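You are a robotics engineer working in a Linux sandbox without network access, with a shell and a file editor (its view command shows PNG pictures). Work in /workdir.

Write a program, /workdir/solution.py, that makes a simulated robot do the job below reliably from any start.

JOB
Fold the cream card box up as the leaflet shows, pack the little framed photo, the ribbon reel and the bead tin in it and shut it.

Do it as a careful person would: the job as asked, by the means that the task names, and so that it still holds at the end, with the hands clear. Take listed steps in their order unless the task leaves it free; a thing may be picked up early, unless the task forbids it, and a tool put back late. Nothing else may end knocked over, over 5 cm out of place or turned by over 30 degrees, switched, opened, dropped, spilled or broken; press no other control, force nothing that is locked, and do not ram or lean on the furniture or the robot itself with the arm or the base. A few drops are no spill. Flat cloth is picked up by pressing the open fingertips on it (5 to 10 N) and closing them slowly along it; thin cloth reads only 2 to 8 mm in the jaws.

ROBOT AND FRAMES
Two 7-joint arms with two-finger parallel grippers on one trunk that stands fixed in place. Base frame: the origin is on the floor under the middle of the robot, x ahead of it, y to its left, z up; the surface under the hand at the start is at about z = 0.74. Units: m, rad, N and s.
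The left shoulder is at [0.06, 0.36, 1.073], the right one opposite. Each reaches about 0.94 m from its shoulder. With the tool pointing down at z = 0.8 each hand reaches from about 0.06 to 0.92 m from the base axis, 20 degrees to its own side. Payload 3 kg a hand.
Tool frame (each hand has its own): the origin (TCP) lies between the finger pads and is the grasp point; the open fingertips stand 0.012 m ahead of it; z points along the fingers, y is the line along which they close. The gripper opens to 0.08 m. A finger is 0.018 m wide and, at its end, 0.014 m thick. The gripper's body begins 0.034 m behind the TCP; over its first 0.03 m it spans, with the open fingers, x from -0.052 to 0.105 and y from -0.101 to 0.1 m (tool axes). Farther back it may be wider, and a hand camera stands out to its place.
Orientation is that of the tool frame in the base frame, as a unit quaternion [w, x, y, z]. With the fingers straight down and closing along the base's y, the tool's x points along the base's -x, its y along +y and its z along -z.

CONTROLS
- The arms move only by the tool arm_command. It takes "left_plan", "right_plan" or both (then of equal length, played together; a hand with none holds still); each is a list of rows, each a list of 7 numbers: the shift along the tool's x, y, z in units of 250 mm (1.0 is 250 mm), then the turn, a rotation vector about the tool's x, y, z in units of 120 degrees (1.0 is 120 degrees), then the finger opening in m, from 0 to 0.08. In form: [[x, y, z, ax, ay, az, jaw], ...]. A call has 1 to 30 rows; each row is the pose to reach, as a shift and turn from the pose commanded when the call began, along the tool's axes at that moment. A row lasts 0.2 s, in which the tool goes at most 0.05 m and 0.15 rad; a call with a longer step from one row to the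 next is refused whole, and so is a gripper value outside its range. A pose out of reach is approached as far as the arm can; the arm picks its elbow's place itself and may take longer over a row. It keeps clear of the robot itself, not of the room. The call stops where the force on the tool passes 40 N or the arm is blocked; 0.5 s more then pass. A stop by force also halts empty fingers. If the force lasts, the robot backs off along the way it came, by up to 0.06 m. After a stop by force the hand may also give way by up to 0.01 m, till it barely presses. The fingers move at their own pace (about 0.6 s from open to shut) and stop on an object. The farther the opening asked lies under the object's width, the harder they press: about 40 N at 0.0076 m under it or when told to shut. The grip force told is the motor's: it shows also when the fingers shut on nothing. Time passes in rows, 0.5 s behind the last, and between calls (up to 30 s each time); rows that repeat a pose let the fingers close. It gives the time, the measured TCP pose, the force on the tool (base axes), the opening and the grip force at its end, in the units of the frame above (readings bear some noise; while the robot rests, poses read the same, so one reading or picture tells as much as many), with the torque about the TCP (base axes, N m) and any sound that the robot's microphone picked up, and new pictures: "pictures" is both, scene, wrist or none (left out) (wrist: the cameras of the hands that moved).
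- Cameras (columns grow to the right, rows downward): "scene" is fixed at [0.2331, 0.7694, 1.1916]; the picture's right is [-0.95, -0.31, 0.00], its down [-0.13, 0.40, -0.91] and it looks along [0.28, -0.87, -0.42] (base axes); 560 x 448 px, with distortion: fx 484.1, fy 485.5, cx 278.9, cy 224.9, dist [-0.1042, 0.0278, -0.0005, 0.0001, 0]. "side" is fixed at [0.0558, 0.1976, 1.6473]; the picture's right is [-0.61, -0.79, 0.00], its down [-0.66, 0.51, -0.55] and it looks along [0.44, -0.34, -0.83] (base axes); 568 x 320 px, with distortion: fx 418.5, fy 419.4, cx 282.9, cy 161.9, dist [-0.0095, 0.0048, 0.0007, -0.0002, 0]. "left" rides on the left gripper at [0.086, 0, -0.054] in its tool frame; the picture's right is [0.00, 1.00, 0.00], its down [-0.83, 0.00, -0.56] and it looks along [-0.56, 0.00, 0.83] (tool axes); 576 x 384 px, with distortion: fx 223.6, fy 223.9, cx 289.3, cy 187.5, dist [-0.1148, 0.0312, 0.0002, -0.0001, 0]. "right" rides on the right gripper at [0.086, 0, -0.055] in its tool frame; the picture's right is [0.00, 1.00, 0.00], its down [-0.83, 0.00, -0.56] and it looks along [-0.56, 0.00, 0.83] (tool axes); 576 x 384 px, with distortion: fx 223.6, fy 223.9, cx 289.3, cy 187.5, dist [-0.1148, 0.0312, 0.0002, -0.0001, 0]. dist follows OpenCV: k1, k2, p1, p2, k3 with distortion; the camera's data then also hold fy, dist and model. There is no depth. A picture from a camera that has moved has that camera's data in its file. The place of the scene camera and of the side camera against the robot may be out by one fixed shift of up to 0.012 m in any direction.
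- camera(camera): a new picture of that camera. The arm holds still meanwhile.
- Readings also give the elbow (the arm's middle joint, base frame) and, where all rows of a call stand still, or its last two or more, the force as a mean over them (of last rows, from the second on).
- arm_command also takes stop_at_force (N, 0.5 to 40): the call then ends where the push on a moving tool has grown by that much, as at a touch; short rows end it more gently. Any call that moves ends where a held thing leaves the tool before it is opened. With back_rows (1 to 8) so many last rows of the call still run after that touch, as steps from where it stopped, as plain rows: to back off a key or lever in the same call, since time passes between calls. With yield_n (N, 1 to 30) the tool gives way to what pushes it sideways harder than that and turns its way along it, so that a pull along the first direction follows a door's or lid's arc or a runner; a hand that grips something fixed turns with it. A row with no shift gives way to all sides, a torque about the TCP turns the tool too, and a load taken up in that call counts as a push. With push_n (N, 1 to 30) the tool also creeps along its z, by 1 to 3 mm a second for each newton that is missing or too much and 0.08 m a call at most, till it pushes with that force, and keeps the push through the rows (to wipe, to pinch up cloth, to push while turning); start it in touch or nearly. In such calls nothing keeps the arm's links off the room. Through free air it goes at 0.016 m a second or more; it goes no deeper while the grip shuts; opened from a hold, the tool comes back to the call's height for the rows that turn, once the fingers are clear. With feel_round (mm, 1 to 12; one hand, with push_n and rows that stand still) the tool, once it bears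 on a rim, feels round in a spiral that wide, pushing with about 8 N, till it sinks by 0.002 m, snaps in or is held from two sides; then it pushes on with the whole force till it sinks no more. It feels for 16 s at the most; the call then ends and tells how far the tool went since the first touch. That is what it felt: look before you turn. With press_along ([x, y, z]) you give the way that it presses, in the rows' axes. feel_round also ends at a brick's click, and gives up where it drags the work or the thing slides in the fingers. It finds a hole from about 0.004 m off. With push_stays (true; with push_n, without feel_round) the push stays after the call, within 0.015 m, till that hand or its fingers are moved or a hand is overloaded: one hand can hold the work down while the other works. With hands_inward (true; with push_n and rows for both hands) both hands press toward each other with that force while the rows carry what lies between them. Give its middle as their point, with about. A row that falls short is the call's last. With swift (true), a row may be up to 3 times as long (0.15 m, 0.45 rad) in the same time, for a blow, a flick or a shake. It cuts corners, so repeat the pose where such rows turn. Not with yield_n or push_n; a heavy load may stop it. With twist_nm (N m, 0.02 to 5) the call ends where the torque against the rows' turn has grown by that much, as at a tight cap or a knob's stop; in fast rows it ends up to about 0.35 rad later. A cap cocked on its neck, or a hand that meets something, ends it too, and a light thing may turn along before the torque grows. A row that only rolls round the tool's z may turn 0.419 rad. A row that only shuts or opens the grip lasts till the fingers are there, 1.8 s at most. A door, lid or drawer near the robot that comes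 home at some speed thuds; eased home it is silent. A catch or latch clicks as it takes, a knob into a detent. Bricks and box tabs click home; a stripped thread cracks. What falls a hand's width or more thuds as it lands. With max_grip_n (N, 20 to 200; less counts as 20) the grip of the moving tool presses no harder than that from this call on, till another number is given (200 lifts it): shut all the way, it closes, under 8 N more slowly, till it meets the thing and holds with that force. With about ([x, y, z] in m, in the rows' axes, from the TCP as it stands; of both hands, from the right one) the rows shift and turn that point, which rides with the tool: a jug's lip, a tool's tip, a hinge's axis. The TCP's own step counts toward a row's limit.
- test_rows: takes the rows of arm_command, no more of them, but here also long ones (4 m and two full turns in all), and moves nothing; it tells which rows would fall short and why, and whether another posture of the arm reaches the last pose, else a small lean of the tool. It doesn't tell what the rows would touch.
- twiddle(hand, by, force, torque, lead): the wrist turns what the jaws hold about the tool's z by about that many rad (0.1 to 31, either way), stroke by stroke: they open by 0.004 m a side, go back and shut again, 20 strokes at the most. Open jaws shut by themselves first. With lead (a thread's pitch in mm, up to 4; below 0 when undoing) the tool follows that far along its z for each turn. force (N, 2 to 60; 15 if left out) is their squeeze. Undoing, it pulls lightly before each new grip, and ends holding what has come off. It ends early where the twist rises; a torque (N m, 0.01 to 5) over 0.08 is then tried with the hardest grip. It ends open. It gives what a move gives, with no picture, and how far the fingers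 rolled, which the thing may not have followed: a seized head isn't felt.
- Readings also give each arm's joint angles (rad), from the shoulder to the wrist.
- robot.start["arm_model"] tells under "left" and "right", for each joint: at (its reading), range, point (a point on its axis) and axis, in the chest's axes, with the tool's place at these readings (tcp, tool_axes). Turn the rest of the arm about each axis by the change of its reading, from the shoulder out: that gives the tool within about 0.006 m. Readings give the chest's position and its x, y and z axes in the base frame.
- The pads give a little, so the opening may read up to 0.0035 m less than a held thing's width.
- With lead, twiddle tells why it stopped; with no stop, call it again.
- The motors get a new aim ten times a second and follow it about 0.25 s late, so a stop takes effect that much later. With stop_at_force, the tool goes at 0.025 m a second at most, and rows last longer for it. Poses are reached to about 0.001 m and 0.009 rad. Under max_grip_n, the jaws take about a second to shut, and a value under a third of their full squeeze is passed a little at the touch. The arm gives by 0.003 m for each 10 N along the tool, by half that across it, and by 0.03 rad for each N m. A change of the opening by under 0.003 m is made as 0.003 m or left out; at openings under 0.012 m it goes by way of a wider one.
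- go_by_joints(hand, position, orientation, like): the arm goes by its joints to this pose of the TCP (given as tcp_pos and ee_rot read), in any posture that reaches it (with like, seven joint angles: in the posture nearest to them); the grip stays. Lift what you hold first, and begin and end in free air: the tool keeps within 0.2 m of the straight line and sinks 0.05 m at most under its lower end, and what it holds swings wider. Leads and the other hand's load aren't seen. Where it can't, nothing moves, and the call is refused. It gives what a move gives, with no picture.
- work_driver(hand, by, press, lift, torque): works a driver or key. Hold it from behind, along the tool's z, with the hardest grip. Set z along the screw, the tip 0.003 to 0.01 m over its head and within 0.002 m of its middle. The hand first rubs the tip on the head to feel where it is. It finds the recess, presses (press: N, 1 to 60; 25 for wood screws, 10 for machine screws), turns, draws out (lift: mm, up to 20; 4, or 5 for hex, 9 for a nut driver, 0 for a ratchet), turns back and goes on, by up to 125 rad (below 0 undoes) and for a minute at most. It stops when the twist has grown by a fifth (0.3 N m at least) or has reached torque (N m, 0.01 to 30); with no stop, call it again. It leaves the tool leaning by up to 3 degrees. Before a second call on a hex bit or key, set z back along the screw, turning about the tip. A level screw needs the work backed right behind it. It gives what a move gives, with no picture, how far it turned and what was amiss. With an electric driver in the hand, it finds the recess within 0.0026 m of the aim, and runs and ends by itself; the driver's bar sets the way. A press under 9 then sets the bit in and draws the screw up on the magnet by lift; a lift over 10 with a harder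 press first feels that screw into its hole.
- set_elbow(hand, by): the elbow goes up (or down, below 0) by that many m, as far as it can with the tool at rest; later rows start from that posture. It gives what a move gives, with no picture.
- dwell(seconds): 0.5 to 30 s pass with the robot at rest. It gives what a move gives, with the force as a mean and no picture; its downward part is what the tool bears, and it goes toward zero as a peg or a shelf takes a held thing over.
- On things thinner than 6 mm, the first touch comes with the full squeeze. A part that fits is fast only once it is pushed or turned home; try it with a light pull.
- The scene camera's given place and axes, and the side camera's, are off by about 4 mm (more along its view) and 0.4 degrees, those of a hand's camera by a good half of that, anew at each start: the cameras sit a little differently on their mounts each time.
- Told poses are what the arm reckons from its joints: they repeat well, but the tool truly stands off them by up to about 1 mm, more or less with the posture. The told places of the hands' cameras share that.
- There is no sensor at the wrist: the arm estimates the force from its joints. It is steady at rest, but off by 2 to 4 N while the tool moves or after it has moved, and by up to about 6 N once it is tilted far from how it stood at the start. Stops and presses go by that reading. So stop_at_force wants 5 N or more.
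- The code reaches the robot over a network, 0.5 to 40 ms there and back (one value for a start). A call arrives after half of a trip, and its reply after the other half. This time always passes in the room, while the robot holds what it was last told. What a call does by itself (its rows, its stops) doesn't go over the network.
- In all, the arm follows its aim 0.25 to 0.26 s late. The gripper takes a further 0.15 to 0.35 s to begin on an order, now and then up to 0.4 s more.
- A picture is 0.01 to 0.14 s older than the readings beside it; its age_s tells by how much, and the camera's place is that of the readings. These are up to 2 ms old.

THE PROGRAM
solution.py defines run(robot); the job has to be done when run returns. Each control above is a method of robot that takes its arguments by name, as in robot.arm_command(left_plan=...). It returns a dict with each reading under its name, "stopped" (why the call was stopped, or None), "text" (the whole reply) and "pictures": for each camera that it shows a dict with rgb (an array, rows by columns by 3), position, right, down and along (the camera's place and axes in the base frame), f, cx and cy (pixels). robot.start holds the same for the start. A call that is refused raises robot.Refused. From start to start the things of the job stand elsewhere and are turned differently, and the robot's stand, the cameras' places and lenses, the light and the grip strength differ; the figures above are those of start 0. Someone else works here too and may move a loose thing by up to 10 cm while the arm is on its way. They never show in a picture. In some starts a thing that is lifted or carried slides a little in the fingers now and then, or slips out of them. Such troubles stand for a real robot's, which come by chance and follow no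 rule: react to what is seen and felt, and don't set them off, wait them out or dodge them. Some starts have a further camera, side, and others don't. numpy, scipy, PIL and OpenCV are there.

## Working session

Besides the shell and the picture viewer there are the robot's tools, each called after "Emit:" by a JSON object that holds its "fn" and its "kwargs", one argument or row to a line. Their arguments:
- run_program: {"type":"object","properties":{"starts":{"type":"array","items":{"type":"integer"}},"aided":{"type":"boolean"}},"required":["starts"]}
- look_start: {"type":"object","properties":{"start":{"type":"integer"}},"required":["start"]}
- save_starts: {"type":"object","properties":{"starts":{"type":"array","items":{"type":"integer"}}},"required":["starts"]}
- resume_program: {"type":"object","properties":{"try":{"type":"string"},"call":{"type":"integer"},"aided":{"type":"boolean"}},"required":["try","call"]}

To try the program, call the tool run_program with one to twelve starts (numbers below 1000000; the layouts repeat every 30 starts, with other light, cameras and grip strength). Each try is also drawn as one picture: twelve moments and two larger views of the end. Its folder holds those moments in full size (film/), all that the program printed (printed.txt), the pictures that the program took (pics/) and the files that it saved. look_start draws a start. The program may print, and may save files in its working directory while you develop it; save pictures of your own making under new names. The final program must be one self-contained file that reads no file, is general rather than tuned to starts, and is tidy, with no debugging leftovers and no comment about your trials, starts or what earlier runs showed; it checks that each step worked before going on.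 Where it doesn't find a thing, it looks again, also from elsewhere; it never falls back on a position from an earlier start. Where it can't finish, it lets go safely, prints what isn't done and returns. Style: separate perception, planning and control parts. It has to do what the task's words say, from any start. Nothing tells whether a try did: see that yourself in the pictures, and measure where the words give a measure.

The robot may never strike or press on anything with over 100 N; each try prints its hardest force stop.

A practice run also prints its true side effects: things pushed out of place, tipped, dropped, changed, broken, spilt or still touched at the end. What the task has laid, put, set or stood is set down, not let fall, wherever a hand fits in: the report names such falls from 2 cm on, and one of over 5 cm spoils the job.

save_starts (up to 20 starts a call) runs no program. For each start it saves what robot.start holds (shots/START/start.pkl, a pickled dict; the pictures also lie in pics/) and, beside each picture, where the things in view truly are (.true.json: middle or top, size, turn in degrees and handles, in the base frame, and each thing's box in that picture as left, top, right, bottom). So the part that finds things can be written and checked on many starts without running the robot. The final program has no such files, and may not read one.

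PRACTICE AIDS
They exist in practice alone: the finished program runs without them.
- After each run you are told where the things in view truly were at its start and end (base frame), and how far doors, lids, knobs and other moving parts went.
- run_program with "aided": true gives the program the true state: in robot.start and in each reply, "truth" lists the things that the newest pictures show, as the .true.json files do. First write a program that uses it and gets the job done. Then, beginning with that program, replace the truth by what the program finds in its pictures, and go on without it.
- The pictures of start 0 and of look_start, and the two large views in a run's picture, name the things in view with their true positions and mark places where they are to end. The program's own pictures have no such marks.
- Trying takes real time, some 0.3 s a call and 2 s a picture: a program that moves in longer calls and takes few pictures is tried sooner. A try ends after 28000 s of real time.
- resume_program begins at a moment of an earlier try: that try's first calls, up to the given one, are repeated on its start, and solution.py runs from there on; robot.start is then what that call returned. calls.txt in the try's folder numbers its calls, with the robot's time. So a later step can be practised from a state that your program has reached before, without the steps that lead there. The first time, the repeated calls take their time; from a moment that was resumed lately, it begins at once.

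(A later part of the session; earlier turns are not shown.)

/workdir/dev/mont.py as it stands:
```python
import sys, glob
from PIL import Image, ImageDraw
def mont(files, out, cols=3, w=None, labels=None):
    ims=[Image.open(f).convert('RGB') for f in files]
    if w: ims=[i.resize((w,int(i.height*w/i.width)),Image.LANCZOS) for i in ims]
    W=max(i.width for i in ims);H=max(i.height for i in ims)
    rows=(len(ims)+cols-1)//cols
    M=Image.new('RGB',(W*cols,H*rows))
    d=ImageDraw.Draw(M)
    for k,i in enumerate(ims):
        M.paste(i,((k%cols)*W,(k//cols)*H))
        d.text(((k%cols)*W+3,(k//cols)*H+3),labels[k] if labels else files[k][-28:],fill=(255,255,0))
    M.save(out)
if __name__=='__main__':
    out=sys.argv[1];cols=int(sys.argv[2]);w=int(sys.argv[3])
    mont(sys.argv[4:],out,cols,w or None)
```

View /workdir/out/m1.png

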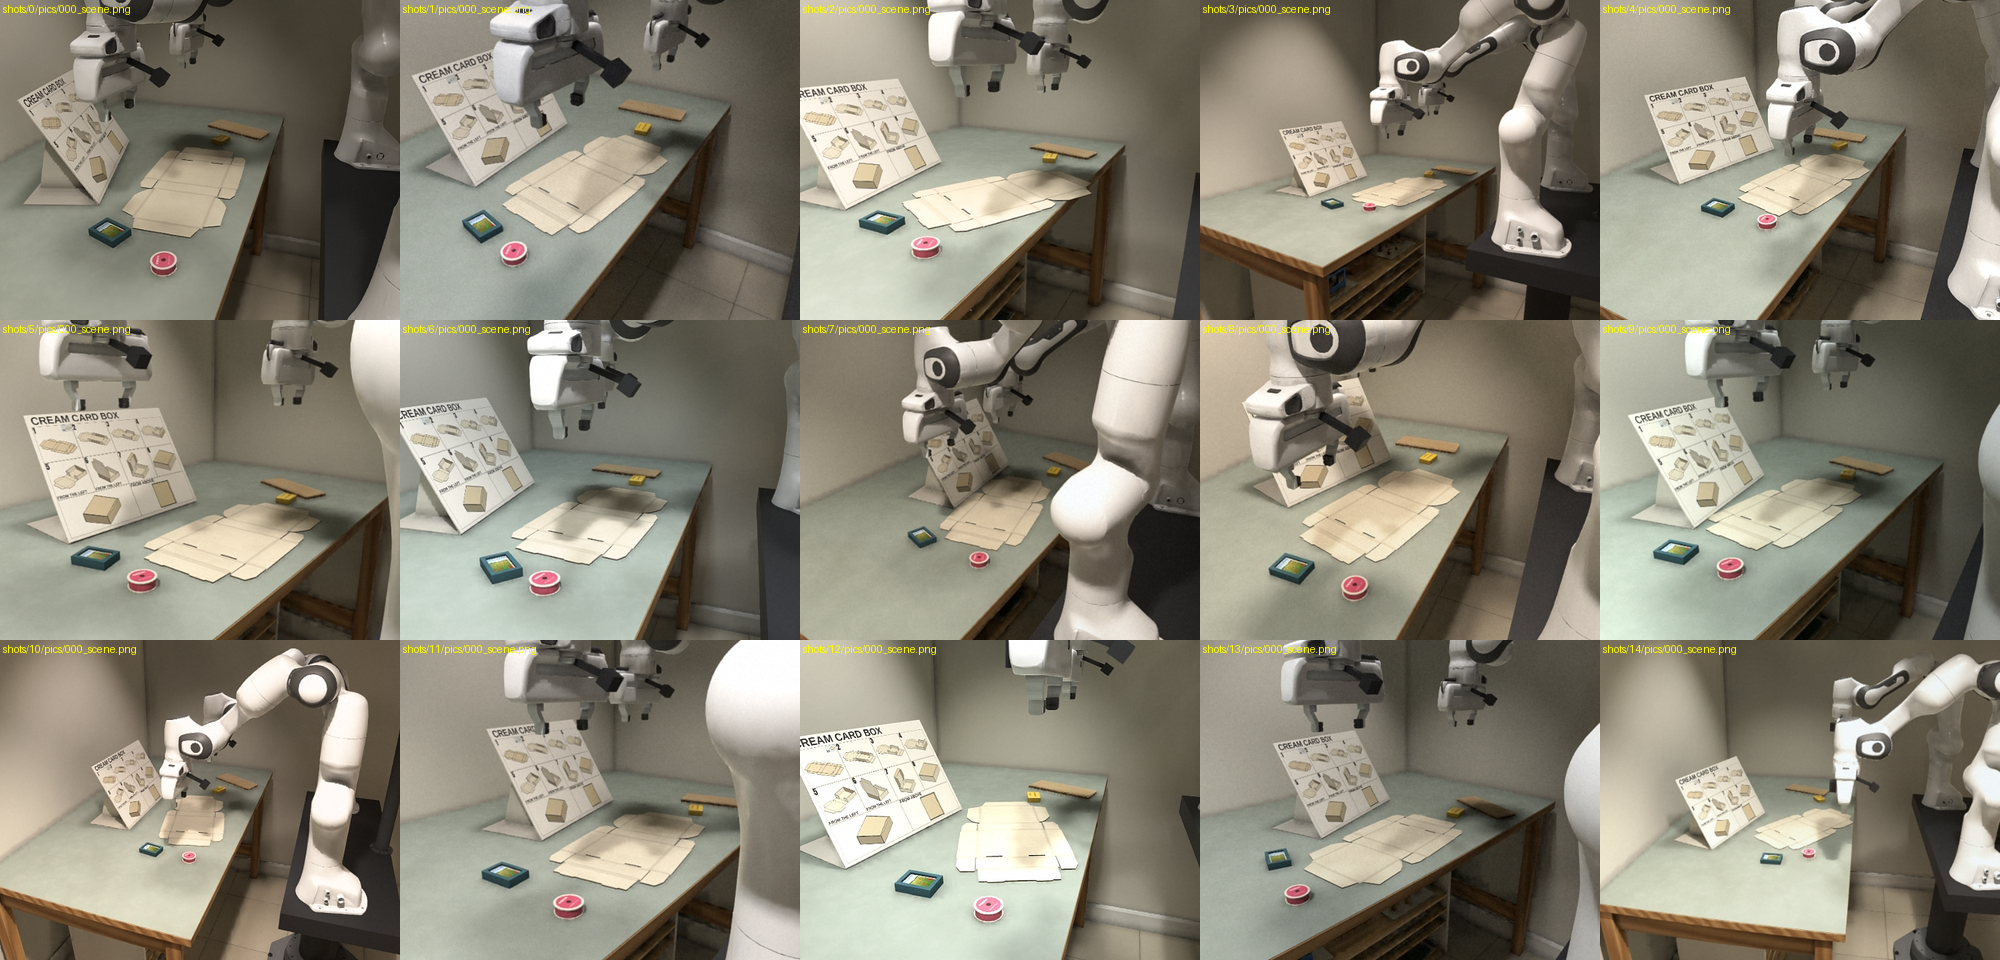

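View /workdir/out/m2.png

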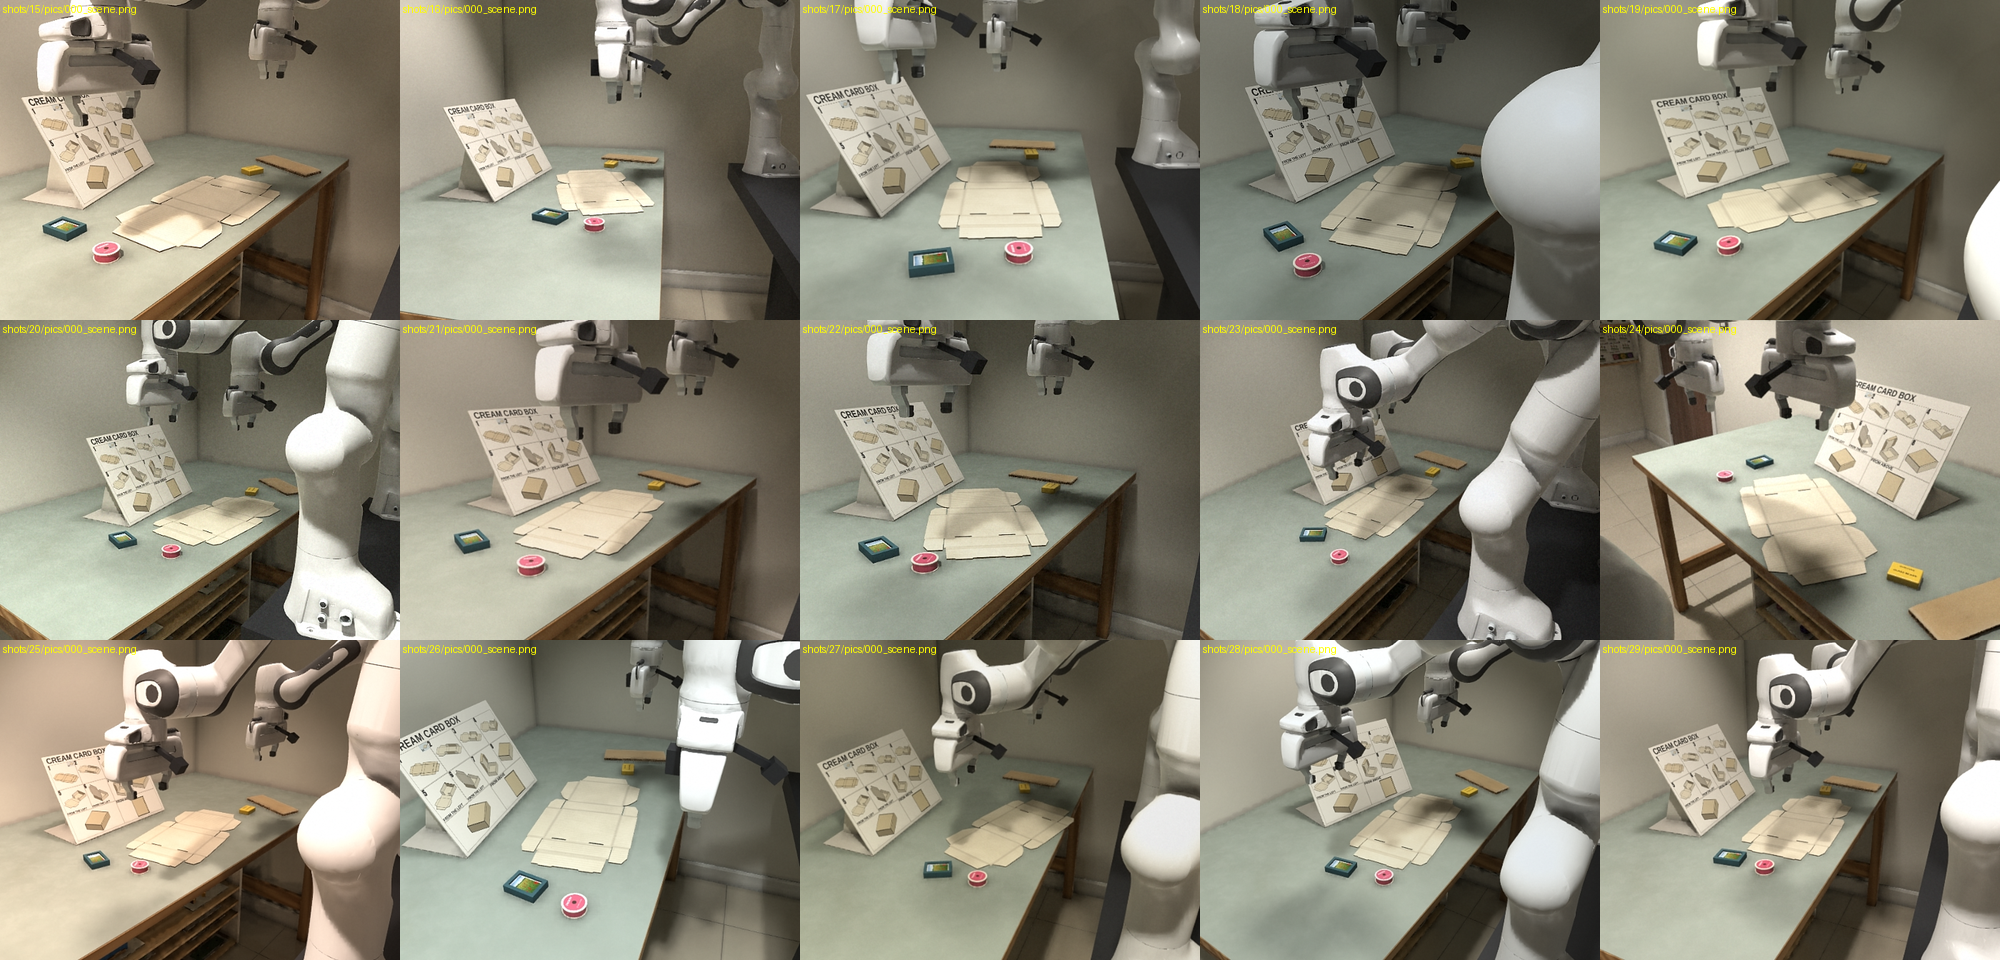

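```bash
cd /workdir; python3 - <<'EOF'
import json,glob,pickle
for s in (1,7):
    T={}
    for f in glob.glob(f'shots/{s}/pics/*.true.json'):
        for t in json.load(open(f))['things']: T.setdefault(t['name'],t)
    for n,t in T.items():
        t.pop('box',None); print(t)
    print()
EOF
cat > solution.py <<'EOF'
import numpy as np
from scipy.spatial.transform import Rotation as Rot

def quat_R(q): return Rot.from_quat([q[1],q[2],q[3],q[0]]).as_matrix()
def R_quat(R):
    q=Rot.from_matrix(R).as_quat(); return [q[3],q[0],q[1],q[2]]
DOWN=np.diag([-1.,1.,-1.])
def Rz(a): return Rot.from_euler('z',a,degrees=True).as_matrix()
def Ry(a): return Rot.from_euler('y',a,degrees=True).as_matrix()

def run(robot):
    st={h:[np.array(robot.start[h+'_tcp_pos']),quat_R(robot.start[h+'_ee_rot'])] for h in ('left','right')}
    def go(h,p,R,jaw=0.08,pics='wrist'):
        p0,R0=st[h]; p=np.array(p,float)
        d=R0.T@(p-p0); w=Rot.from_matrix(R0.T@R).as_rotvec()
        n=int(max(np.linalg.norm(d)/0.045,np.linalg.norm(w)/0.14))+1
        rows=[list(d*k/n/0.25)+list(w*k/n/np.radians(120))+[jaw] for k in range(1,n+1)]
        r=robot.arm_command(**{h+'_plan':rows,'pictures':pics})
        st[h]=[p,R]
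        print(r['text'])
        return r
    go('right',[0.45,-0.35,1.05],DOWN,pics='none')
    go('left',[0.45,0.3,1.05],DOWN,pics='none')
    R=Ry(-25)@DOWN
    go('left',[0.60,0.05,1.02],R)
    go('left',[0.66,0.03,1.0],R)
    go('left',[0.66,-0.14,1.0],R)
    go('left',[0.66,-0.14,0.93],R)
    go('left',[0.66,0.03,0.93],R)
    R=Ry(34)@DOWN
    go('left',[0.55,0.0,1.0],R)
    go('left',[0.55,0.1,0.88],R)
    go('left',[0.55,-0.1,0.88],R)
    go('left',[0.52,0.18,0.81],R)
    go('left',[0.52,0.0,0.81],R)
    go('left',[0.52,-0.15,0.81],R)
EOF
```

```text
{'name': 'cream card box', 'centre': [0.676, 0.089, 0.741], 'size': [0.173, 0.153, 0.003], 'yaw': 173.0, 'tilt': 0, 'foot_top_z': [0.74, 0.743]}
{'name': 'little framed photo', 'centre': [0.755, 0.33, 0.748], 'size': [0.054, 0.074, 0.017], 'yaw': -103.0, 'tilt': 0, 'foot_top_z': [0.74, 0.757]}
{'name': 'cream card box inside', 'top': [0.676, 0.087, 0.743], 'size': [0.146, 0.116], 'yaw': 173.0}
{'name': 'ribbon reel', 'centre': [0.641, 0.355, 0.749], 'size': [0.05, 0.05, 0.018], 'yaw': -68.0, 'tilt': 0, 'foot_top_z': [0.74, 0.758]}
{'name': 'bead tin', 'centre': [0.67, -0.274, 0.749], 'size': [0.062, 0.042, 0.018], 'yaw': -80.0, 'tilt': 0, 'foot_top_z': [0.74, 0.758]}
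{'name': 'cream card box lid flap', 'centre': [0.641, -0.192, 0.741], 'handles': [[0.639, -0.202, 0.741]], 'moves': 'turns', 'axis': [-0.99, 0.12, 0.0], 'pivot': [0.643, -0.174, 0.741], 'now': 0.0, 'shut_open': [90.0, 0.0]}
{'name': 'cream card box right lid wing', 'centre': [0.553, -0.093, 0.741], 'handles': [[0.54, -0.102, 0.741]], 'moves': 'turns', 'axis': [0.12, 0.99, 0.0], 'pivot': [0.57, -0.093, 0.741], 'now': 0.0, 'shut_open': [90.0, 0.0]}
{'name': 'cream card box lid', 'centre': [0.652, -0.103, 0.741], 'moves': 'turns', 'axis': [-0.99, 0.12, 0.0], 'pivot': [0.661, -0.032, 0.741], 'now': 0.0, 'shut_open': [90.0, 0.0]}
{'name': 'cream card box left lid wing', 'centre': [0.75, -0.118, 0.741], 'handles': [[0.76, -0.129, 0.741]], 'moves': 'turns', 'axis': [-0.12, -0.99, 0.0], 'pivot': [0.733, -0.113, 0.741], 'now': 0.0, 'shut_open': [90.0, 0.0]}
{'name': 'cream card box right back ear', 'centre': [0.556, 0.005, 0.741], 'handles': [[0.557, -0.015, 0.741]], 'moves': 'turns', 'axis': [-0.99, 0.12, 0.0], 'pivot': [0.558, 0.03, 0.741], 'now': 0.0, 'shut_open': [90.0, 0.0]}
{'name': 'cream card box back wall', 'centre': [0.664, -0.009, 0.741], 'moves': 'turns', 'axis': [-0.99, 0.12, 0.0], 'pivot': [0.666, 0.013, 0.741], 'now': -0.0, 'shut_open': [90.0, 0.0]}
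{'name': 'cream card box right front ear', 'centre': [0.58, 0.204, 0.741], 'handles': [[0.587, 0.225, 0.741]], 'moves': 'turns', 'axis': [0.99, -0.12, 0.0], 'pivot': [0.576, 0.175, 0.741], 'now': -0.0, 'shut_open': [90.0, 0.0]}
{'name': 'cream card box inner wall', 'centre': [0.695, 0.238, 0.741], 'handles': [[0.696, 0.252, 0.741]], 'moves': 'turns', 'axis': [0.99, -0.12, 0.0], 'pivot': [0.692, 0.216, 0.741], 'now': 0.0, 'shut_open': [90.0, 0.0]}
{'name': 'cream card box wall top', 'centre': [0.691, 0.213, 0.741], 'moves': 'turns', 'axis': [0.99, -0.12, 0.0], 'pivot': [0.691, 0.21, 0.741], 'now': -0.0, 'shut_open': [90.0, 0.0]}
{'name': 'cream card box left back ear', 'centre': [0.772, -0.022, 0.741], 'handles': [[0.76, -0.04, 0.741]], 'moves': 'turns', 'axis': [-0.99, 0.12, 0.0], 'pivot': [0.776, 0.003, 0.741], 'now': 0.0, 'shut_open': [90.0, 0.0]}
{'name': 'cream card box front wall', 'centre': [0.688, 0.188, 0.741], 'moves': 'turns', 'axis': [0.99, -0.12, 0.0], 'pivot': [0.685, 0.165, 0.741], 'now': -0.0, 'shut_open': [90.0, 0.0]}

{'name': 'cream card box', 'centre': [0.496, 0.051, 0.741], 'size': [0.173, 0.153, 0.003], 'yaw': -169.0, 'tilt': 0, 'foot_top_z': [0.74, 0.743]}
{'name': 'little framed photo', 'centre': [0.597, 0.273, 0.748], 'size': [0.054, 0.074, 0.017], 'yaw': -109.0, 'tilt': 0, 'foot_top_z': [0.74, 0.757]}
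{'name': 'cream card box inside', 'top': [0.497, 0.049, 0.743], 'size': [0.146, 0.116], 'yaw': -169.0}
{'name': 'ribbon reel', 'centre': [0.396, 0.273, 0.749], 'size': [0.05, 0.05, 0.018], 'yaw': -64.0, 'tilt': 0, 'foot_top_z': [0.74, 0.758]}
{'name': 'bead tin', 'centre': [0.478, -0.349, 0.749], 'size': [0.062, 0.042, 0.018], 'yaw': -82.0, 'tilt': 0, 'foot_top_z': [0.74, 0.758]}
{'name': 'gift box leaflet', 'centre': [0.748, -0.115, 0.873], 'size': [0.42, 0.193, 0.265], 'yaw': -84.0, 'tilt': 0, 'foot_top_z': [0.74, 1.005]}
{'name': 'cream card box left lid wing', 'centre': [0.63, -0.124, 0.741], 'handles': [[0.643, -0.132, 0.741]], 'moves': 'turns', 'axis': [0.18, -0.98, 0.0], 'pivot': [0.612, -0.124, 0.741], 'now': 0.0, 'shut_open': [90.0, 0.0]}
{'name': 'cream card box lid flap', 'centre': [0.548, -0.227, 0.741], 'handles': [[0.55, -0.238, 0.741]], 'moves': 'turns', 'axis': [-0.98, -0.18, 0.0], 'pivot': [0.545, -0.209, 0.741], 'now': 0.0, 'shut_open': [90.0, 0.0]}
{'name': 'cream card box lid', 'centre': [0.532, -0.139, 0.741], 'moves': 'turns', 'axis': [-0.98, -0.18, 0.0], 'pivot': [0.519, -0.069, 0.741], 'now': 0.0, 'shut_open': [90.0, 0.0]}
{'name': 'cream card box inner wall', 'centre': [0.469, 0.199, 0.741], 'handles': [[0.466, 0.213, 0.741]], 'moves': 'turns', 'axis': [0.98, 0.18, 0.0], 'pivot': [0.473, 0.177, 0.741], 'now': 0.0, 'shut_open': [90.0, 0.0]}
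{'name': 'cream card box left back ear', 'centre': [0.622, -0.026, 0.741], 'handles': [[0.616, -0.046, 0.741]], 'moves': 'turns', 'axis': [-0.98, -0.18, 0.0], 'pivot': [0.618, -0.001, 0.741], 'now': 0.0, 'shut_open': [90.0, 0.0]}
{'name': 'cream card box left front ear', 'centre': [0.585, 0.171, 0.741], 'handles': [[0.572, 0.191, 0.741]], 'moves': 'turns', 'axis': [0.98, 0.18, 0.0], 'pivot': [0.591, 0.143, 0.741], 'now': -0.0, 'shut_open': [90.0, 0.0]}
{'name': 'cream card box wall top', 'centre': [0.474, 0.174, 0.741], 'moves': 'turns', 'axis': [0.98, 0.18, 0.0], 'pivot': [0.474, 0.171, 0.741], 'now': -0.0, 'shut_open': [90.0, 0.0]}
{'name': 'cream card box back wall', 'centre': [0.515, -0.047, 0.741], 'moves': 'turns', 'axis': [-0.98, -0.18, 0.0], 'pivot': [0.51, -0.024, 0.741], 'now': -0.0, 'shut_open': [90.0, 0.0]}
{'name': 'cream card box front wall', 'centre': [0.478, 0.149, 0.741], 'moves': 'turns', 'axis': [0.98, 0.18, 0.0], 'pivot': [0.482, 0.126, 0.741], 'now': -0.0, 'shut_open': [90.0, 0.0]}
{'name': 'cream card box right lid wing', 'centre': [0.435, -0.16, 0.741], 'handles': [[0.425, -0.172, 0.741]], 'moves': 'turns', 'axis': [-0.18, 0.98, 0.0], 'pivot': [0.451, -0.154, 0.741], 'now': 0.0, 'shut_open': [90.0, 0.0]}
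```

Emit:
{"fn": "run_program", "kwargs": {
  "starts": [23],
  "aided": true
}}

```text
start 23: the program ran to its end; ended at 20 s after 13 calls; force stops 0; side effects: none; picture: runs/003_start23/film.png
truly, at the start (base frame, m): cream card box middle [0.581, 0.071, 0.741], turned -179.0 degrees; little framed photo middle [0.641, 0.312, 0.748], turned -57.0 degrees; cream card box inside top [0.581, 0.07, 0.743], turned -179.0 degrees; ribbon reel middle [0.498, 0.357, 0.749], turned -94.0 degrees; bead tin middle [0.554, -0.293, 0.749], turned -89.0 degrees; gift box leaflet middle [0.813, -0.071, 0.873], turned -97.0 degrees; cream card box left lid wing middle [0.684, -0.123, 0.741], turned to 0.0 degrees (shut 90.0, open 0.0); cream card box lid middle [0.585, -0.122, 0.741], turned to 0.0 degrees (shut 90.0, open 0.0); cream card box left back ear middle [0.692, -0.025, 0.741], turned to 0.0 degrees (shut 90.0, open 0.0); cream card box lid flap middle [0.587, -0.211, 0.741], turned to 0.0 degrees (shut 90.0, open 0.0); cream card box back wall middle [0.583, -0.028, 0.741], turned to -0.0 degrees (shut 90.0, open 0.0); cream card box inner wall middle [0.577, 0.222, 0.741], turned to 0.0 degrees (shut 90.0, open 0.0); cream card box right lid wing middle [0.486, -0.127, 0.741], turned to 0.0 degrees (shut 90.0, open 0.0); cream card box right front ear middle [0.47, 0.171, 0.741], turned to -0.0 degrees (shut 90.0, open 0.0); cream card box left side middle [0.69, 0.074, 0.741], turned to 0.0 degrees (shut 90.0, open 0.0); cream card box wall top middle [0.578, 0.196, 0.741], turned to -0.0 degrees (shut 90.0, open 0.0)
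truly, at the end (base frame, m): cream card box middle [0.581, 0.071, 0.741], turned -179.0 degrees; little framed photo middle [0.641, 0.312, 0.748], turned -57.0 degrees; cream card box inside top [0.581, 0.07, 0.743], turned -179.0 degrees; ribbon reel middle [0.498, 0.357, 0.749], turned -94.0 degrees; bead tin middle [0.554, -0.293, 0.749], turned -89.0 degrees; cream card box right lid wing middle [0.486, -0.127, 0.741], turned to 0.0 degrees (shut 90.0, open 0.0); cream card box lid middle [0.585, -0.122, 0.741], turned to 0.0 degrees (shut 90.0, open 0.0); cream card box lid flap middle [0.587, -0.211, 0.741], turned to 0.0 degrees (shut 90.0, open 0.0); cream card box right back ear middle [0.474, -0.03, 0.741], turned to 0.0 degrees (shut 90.0, open 0.0); cream card box back wall middle [0.583, -0.028, 0.741], turned to -0.0 degrees (shut 90.0, open 0.0); cream card box left lid wing middle [0.684, -0.123, 0.741], turned to 0.0 degrees (shut 90.0, open 0.0); cream card box left back ear middle [0.692, -0.025, 0.741], turned to 0.0 degrees (shut 90.0, open 0.0); cream card box right side middle [0.472, 0.069, 0.741], turned to 0.0 degrees (shut 90.0, open 0.0); cream card box left side middle [0.69, 0.074, 0.741], turned to 0.0 degrees (shut 90.0, open 0.0); gift box leaflet middle [0.813, -0.071, 0.873], turned -97.0 degrees; cardboard base middle [0.595, -0.44, 0.745], turned 85.0 degrees
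truly, parts that move: cream card box left lid wing turns from 90 (shut) to 0 (open) degrees: 0 at the start, 0 to 0 on the way, 0 at the end; cream card box lid turns from 90 (shut) to 0 (open) degrees: 0 at the start, 0 to 0 on the way, 0 at the end; cream card box left back ear turns from 90 (shut) to 0 (open) degrees: 0 at the start, 0 to 0 on the way, 0 at the end; cream card box lid flap turns from 90 (shut) to 0 (open) degrees: 0 at the start, 0 to 0 on the way, 0 at the end; cream card box back wall turns from 90 (shut) to 0 (open) degrees: -0 at the start, -0 to -0 on the way, -0 at the end; cream card box inner wall turns from 90 (shut) to 0 (open) degrees: 0 at the start, 0 to 0 on the way, 0 at the end; cream card box right lid wing turns from 90 (shut) to 0 (open) degrees: 0 at the start, 0 to 0 on the way, 0 at the end; cream card box right front ear turns from 90 (shut) to 0 (open) degrees: -0 at the start, -0 to -0 on the way, -0 at the end
2, -1.396]
chest position: [0.0, 0.0002, 1.0731]
chest axes: [[1.0, 0.0, 0.0], [0.0, 1.0, -0.0002], [0.0, 0.0002, 1.0]]
clock: 17.3
left_tcp_pos: [0.5196, 0.18, 0.8094]
left_ee_rot: [-0.292, 0.001, 0.956, -0.001]
left_contact_force: [-0.1, -0.3, -0.1]
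left_moment: [0.14, 0.01, 0.17]
left_width: 0.08
left_grasp_force: 0.1
left_joint angles: [-0.136, 0.63, 0.471, 1.958, -0.091, 1.182, 0.391]
left_elbow: [0.3082, 0.3562, 1.2849]
right_tcp_pos: [0.4515, -0.3493, 1.0504]
right_ee_rot: [-0.001, 0.002, 1.0, 0.001]
right_contact_force: [-0.9, -0.5, -0.3]
right_moment: [0.26, -0.13, -0.09]
right_width: 0.08
right_grasp_force: 0.0
right_joint angles: [0.112, -0.457, -0.082, 2.59, -0.04, 1.009, 0.063]
right_elbow: [-0.0041, -0.3739, 1.3928]
left joints allow a turn about the tool's z of: [4.538, -1.92]
chest position: [0.0, -0.0002, 1.0731]
chest axes: [[1.0, 0.0001, 0.0], [-0.0001, 1.0, 0.0002], [0.0, -0.0002, 1.0]]
clock: 18.8
left_tcp_pos: [0.5198, 0.0006, 0.81]
left_ee_rot: [-0.292, 0.0, 0.956, 0.002]
left_contact_force: [-0.4, 1.0, 0.1]
left_moment: [-0.17, -0.08, 0.18]
left_width: 0.08
left_grasp_force: 0.1
left_joint angles: [0.15, 0.838, 0.506, 1.62, -0.052, 1.265, 0.63]
left_elbow: [0.3342, 0.2783, 1.231]
right_tcp_pos: [0.4514, -0.3492, 1.0505]
right_ee_rot: [-0.001, 0.002, 1.0, 0.001]
right_contact_force: [-0.8, -1.4, -0.2]
right_moment: [0.37, -0.09, -0.06]
right_width: 0.08
right_grasp_force: 0.0
right_joint angles: [0.112, -0.457, -0.082, 2.59, -0.04, 1.009, 0.063]
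right_elbow: [-0.0049, -0.374, 1.3929]
left joints allow a turn about the tool's z of: [4.712, -1.571]
chest position: [0.0, 0.0001, 1.0731]
chest axes: [[1.0, -0.0001, 0.0], [0.0001, 1.0, -0.0001], [0.0, 0.0001, 1.0]]
clock: 20.1
left_tcp_pos: [0.5198, -0.1498, 0.8095]
left_ee_rot: [-0.291, 0.001, 0.957, 0.002]
left_contact_force: [-0.8, 2.0, -0.4]
left_moment: [-0.13, 0.03, 0.27]
left_width: 0.08
left_grasp_force: 0.0
left_joint angles: [0.443, 1.157, 0.513, 1.023, -0.068, 1.473, 0.796]
left_elbow: [0.33, 0.1868, 1.134]
right_tcp_pos: [0.4515, -0.3492, 1.0505]
right_ee_rot: [-0.001, 0.002, 1.0, 0.001]
right_contact_force: [0.1, -0.7, 0.4]
right_moment: [0.26, -0.04, -0.02]
right_width: 0.08
right_grasp_force: 0.0
right_joint angles: [0.112, -0.457, -0.08, 2.59, -0.04, 1.009, 0.063]
right_elbow: [-0.0037, -0.3739, 1.393]
left joints allow a turn about the tool's z of: [4.712, -1.396]
chest position: [0.0001, 0.0, 1.0731]
chest axes: [[1.0, 0.0, -0.0001], [0.0, 1.0, 0.0], [0.0001, 0.0, 1.0]]
```

```bash
cd /workdir; ls runs/003_start23 runs/003_start23/*/ ; cat runs/003_start23/calls.txt; python3 dev/mont.py out/m1.png 3 0 runs/003_start23/pics/*left.png
```

```text
runs/003_start23:
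calls.txt
film
film.png
pics
printed.txt
solution.py

runs/003_start23/film/:
00_0s.png
01_0s.png
02_6s.png
03_6s.png
04_6s.png
05_13s.png
06_13s.png
07_19s.png
08_19s.png
09_19s.png
10_20s.png
11_20s.png

runs/003_start23/pics/:
000_left.json
000_left.png
000_right.json
000_right.png
000_scene.json
000_scene.png
000_side.json
000_side.png
003_left.json
003_left.png
005_left.json
005_left.png
006_left.json
006_left.png
007_left.json
007_left.png
008_left.json
008_left.png
009_left.json
009_left.png
011_left.json
011_left.png
012_left.json
012_left.png
013_left.json
013_left.png
014_left.json
014_left.png
016_left.json
016_left.png
1 3.0 s arm_command
2 3.9 s arm_command
3 5.8 s arm_command
4 6.7 s arm_command
5 8.0 s arm_command
6 9.0 s arm_command
7 10.3 s arm_command
8 12.5 s arm_command
9 13.8 s arm_command
10 15.4 s arm_command
11 17.3 s arm_command
12 18.8 s arm_command
13 20.1 s arm_command
```

View /workdir/out/m1.png

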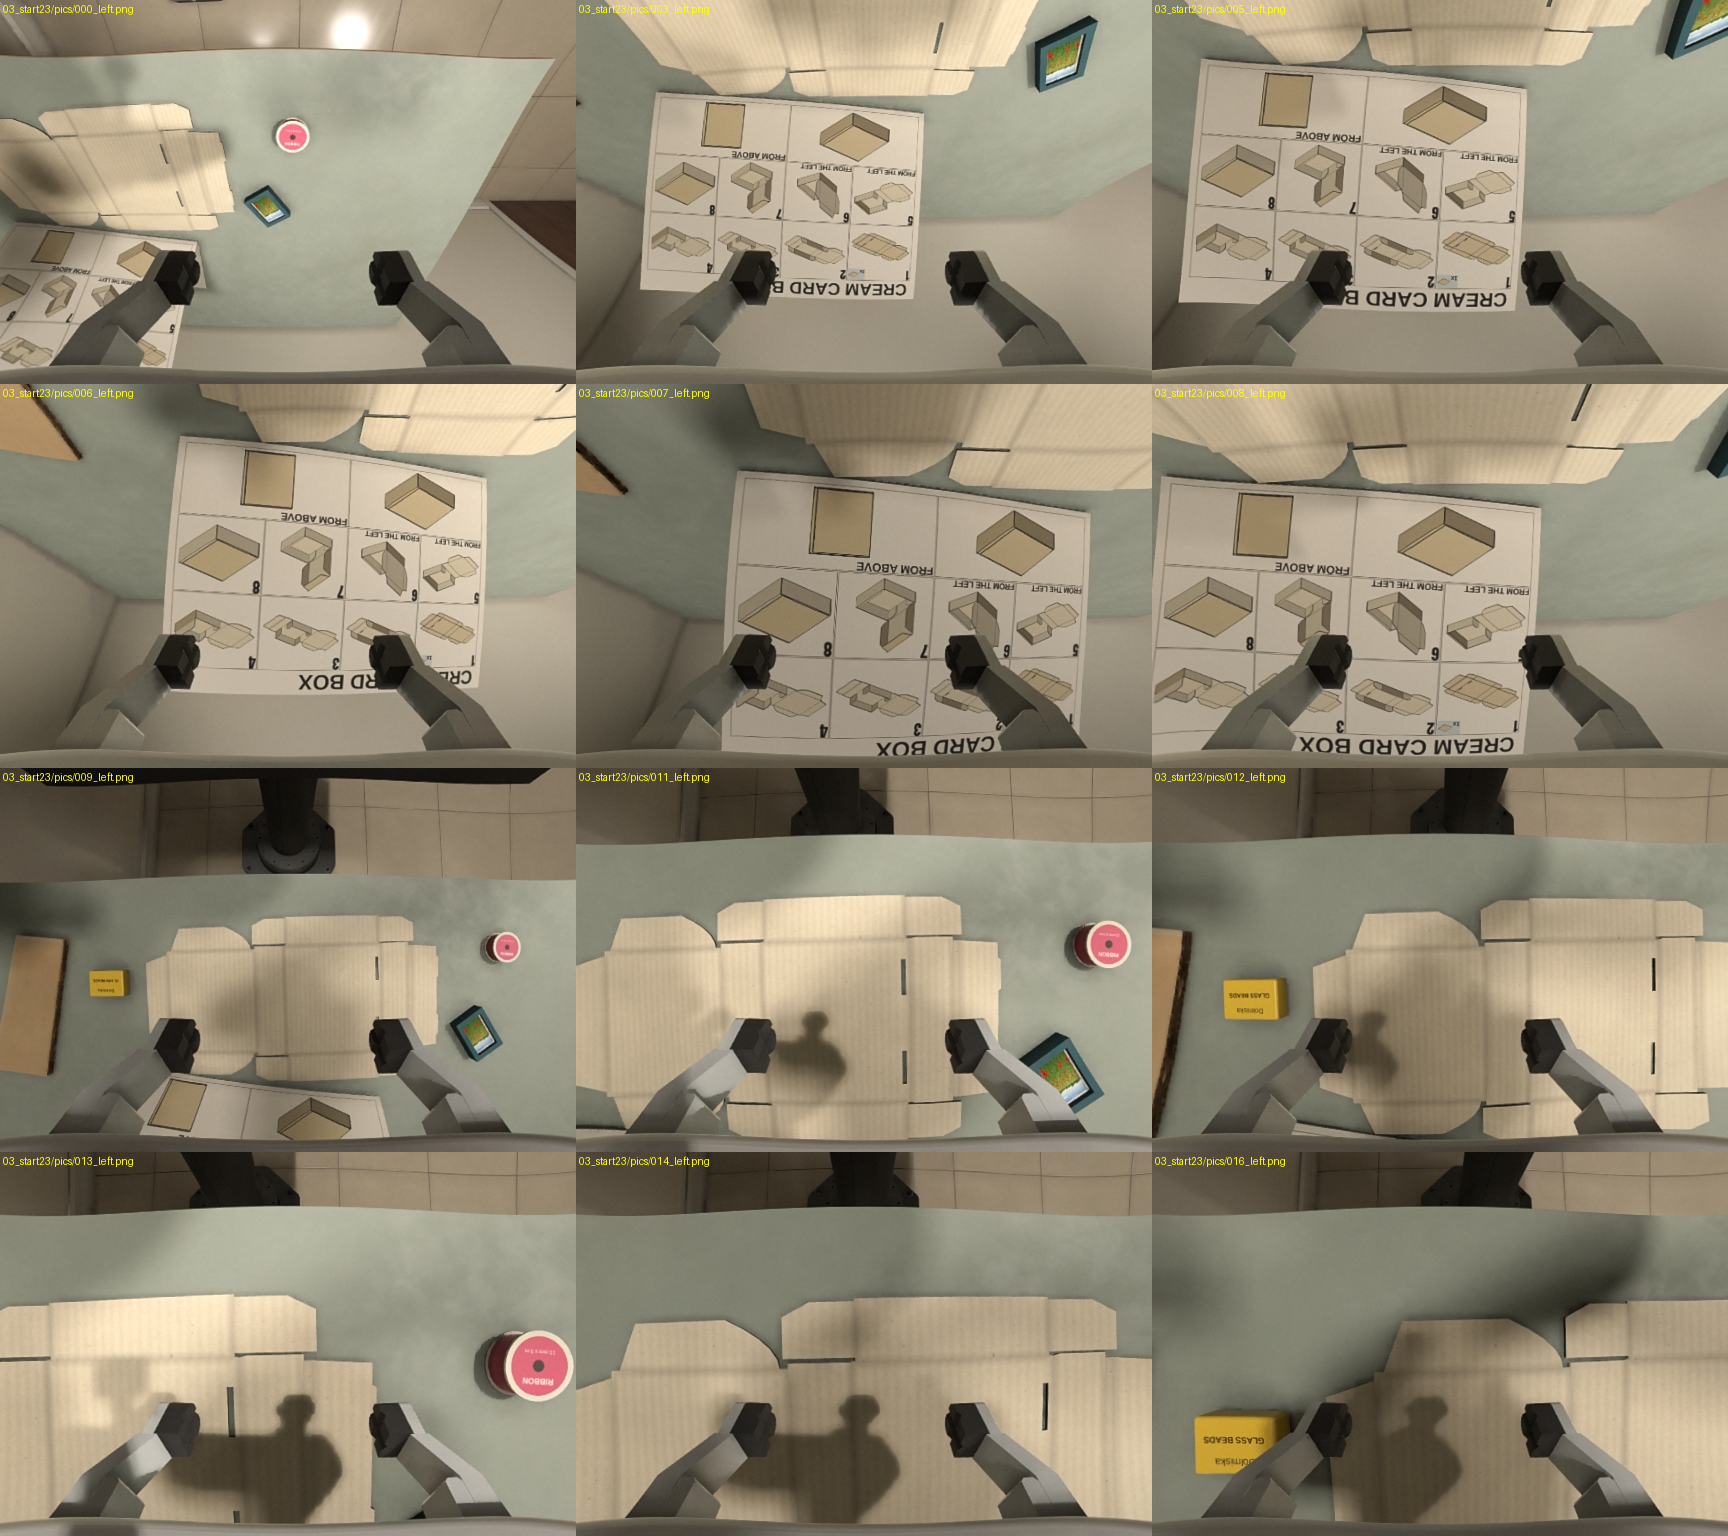

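```bash
cd /workdir; python3 - <<'EOF'
from PIL import Image
a=Image.open('runs/003_start23/pics/005_left.png').rotate(180).crop((190,60,560,335)).resize((1480,1100),Image.LANCZOS)
a.save('out/l1.png')
a=Image.open('runs/003_start23/pics/008_left.png').rotate(180).crop((190,0,576,300)).resize((1544,1200),Image.LANCZOS)
a.save('out/l2.png')
a=Image.open('runs/003_start23/pics/007_left.png').rotate(180).crop((50,0,436,300)).resize((1544,1200),Image.LANCZOS)
a.save('out/l3.png')
EOF
```

```text
(no output)
```

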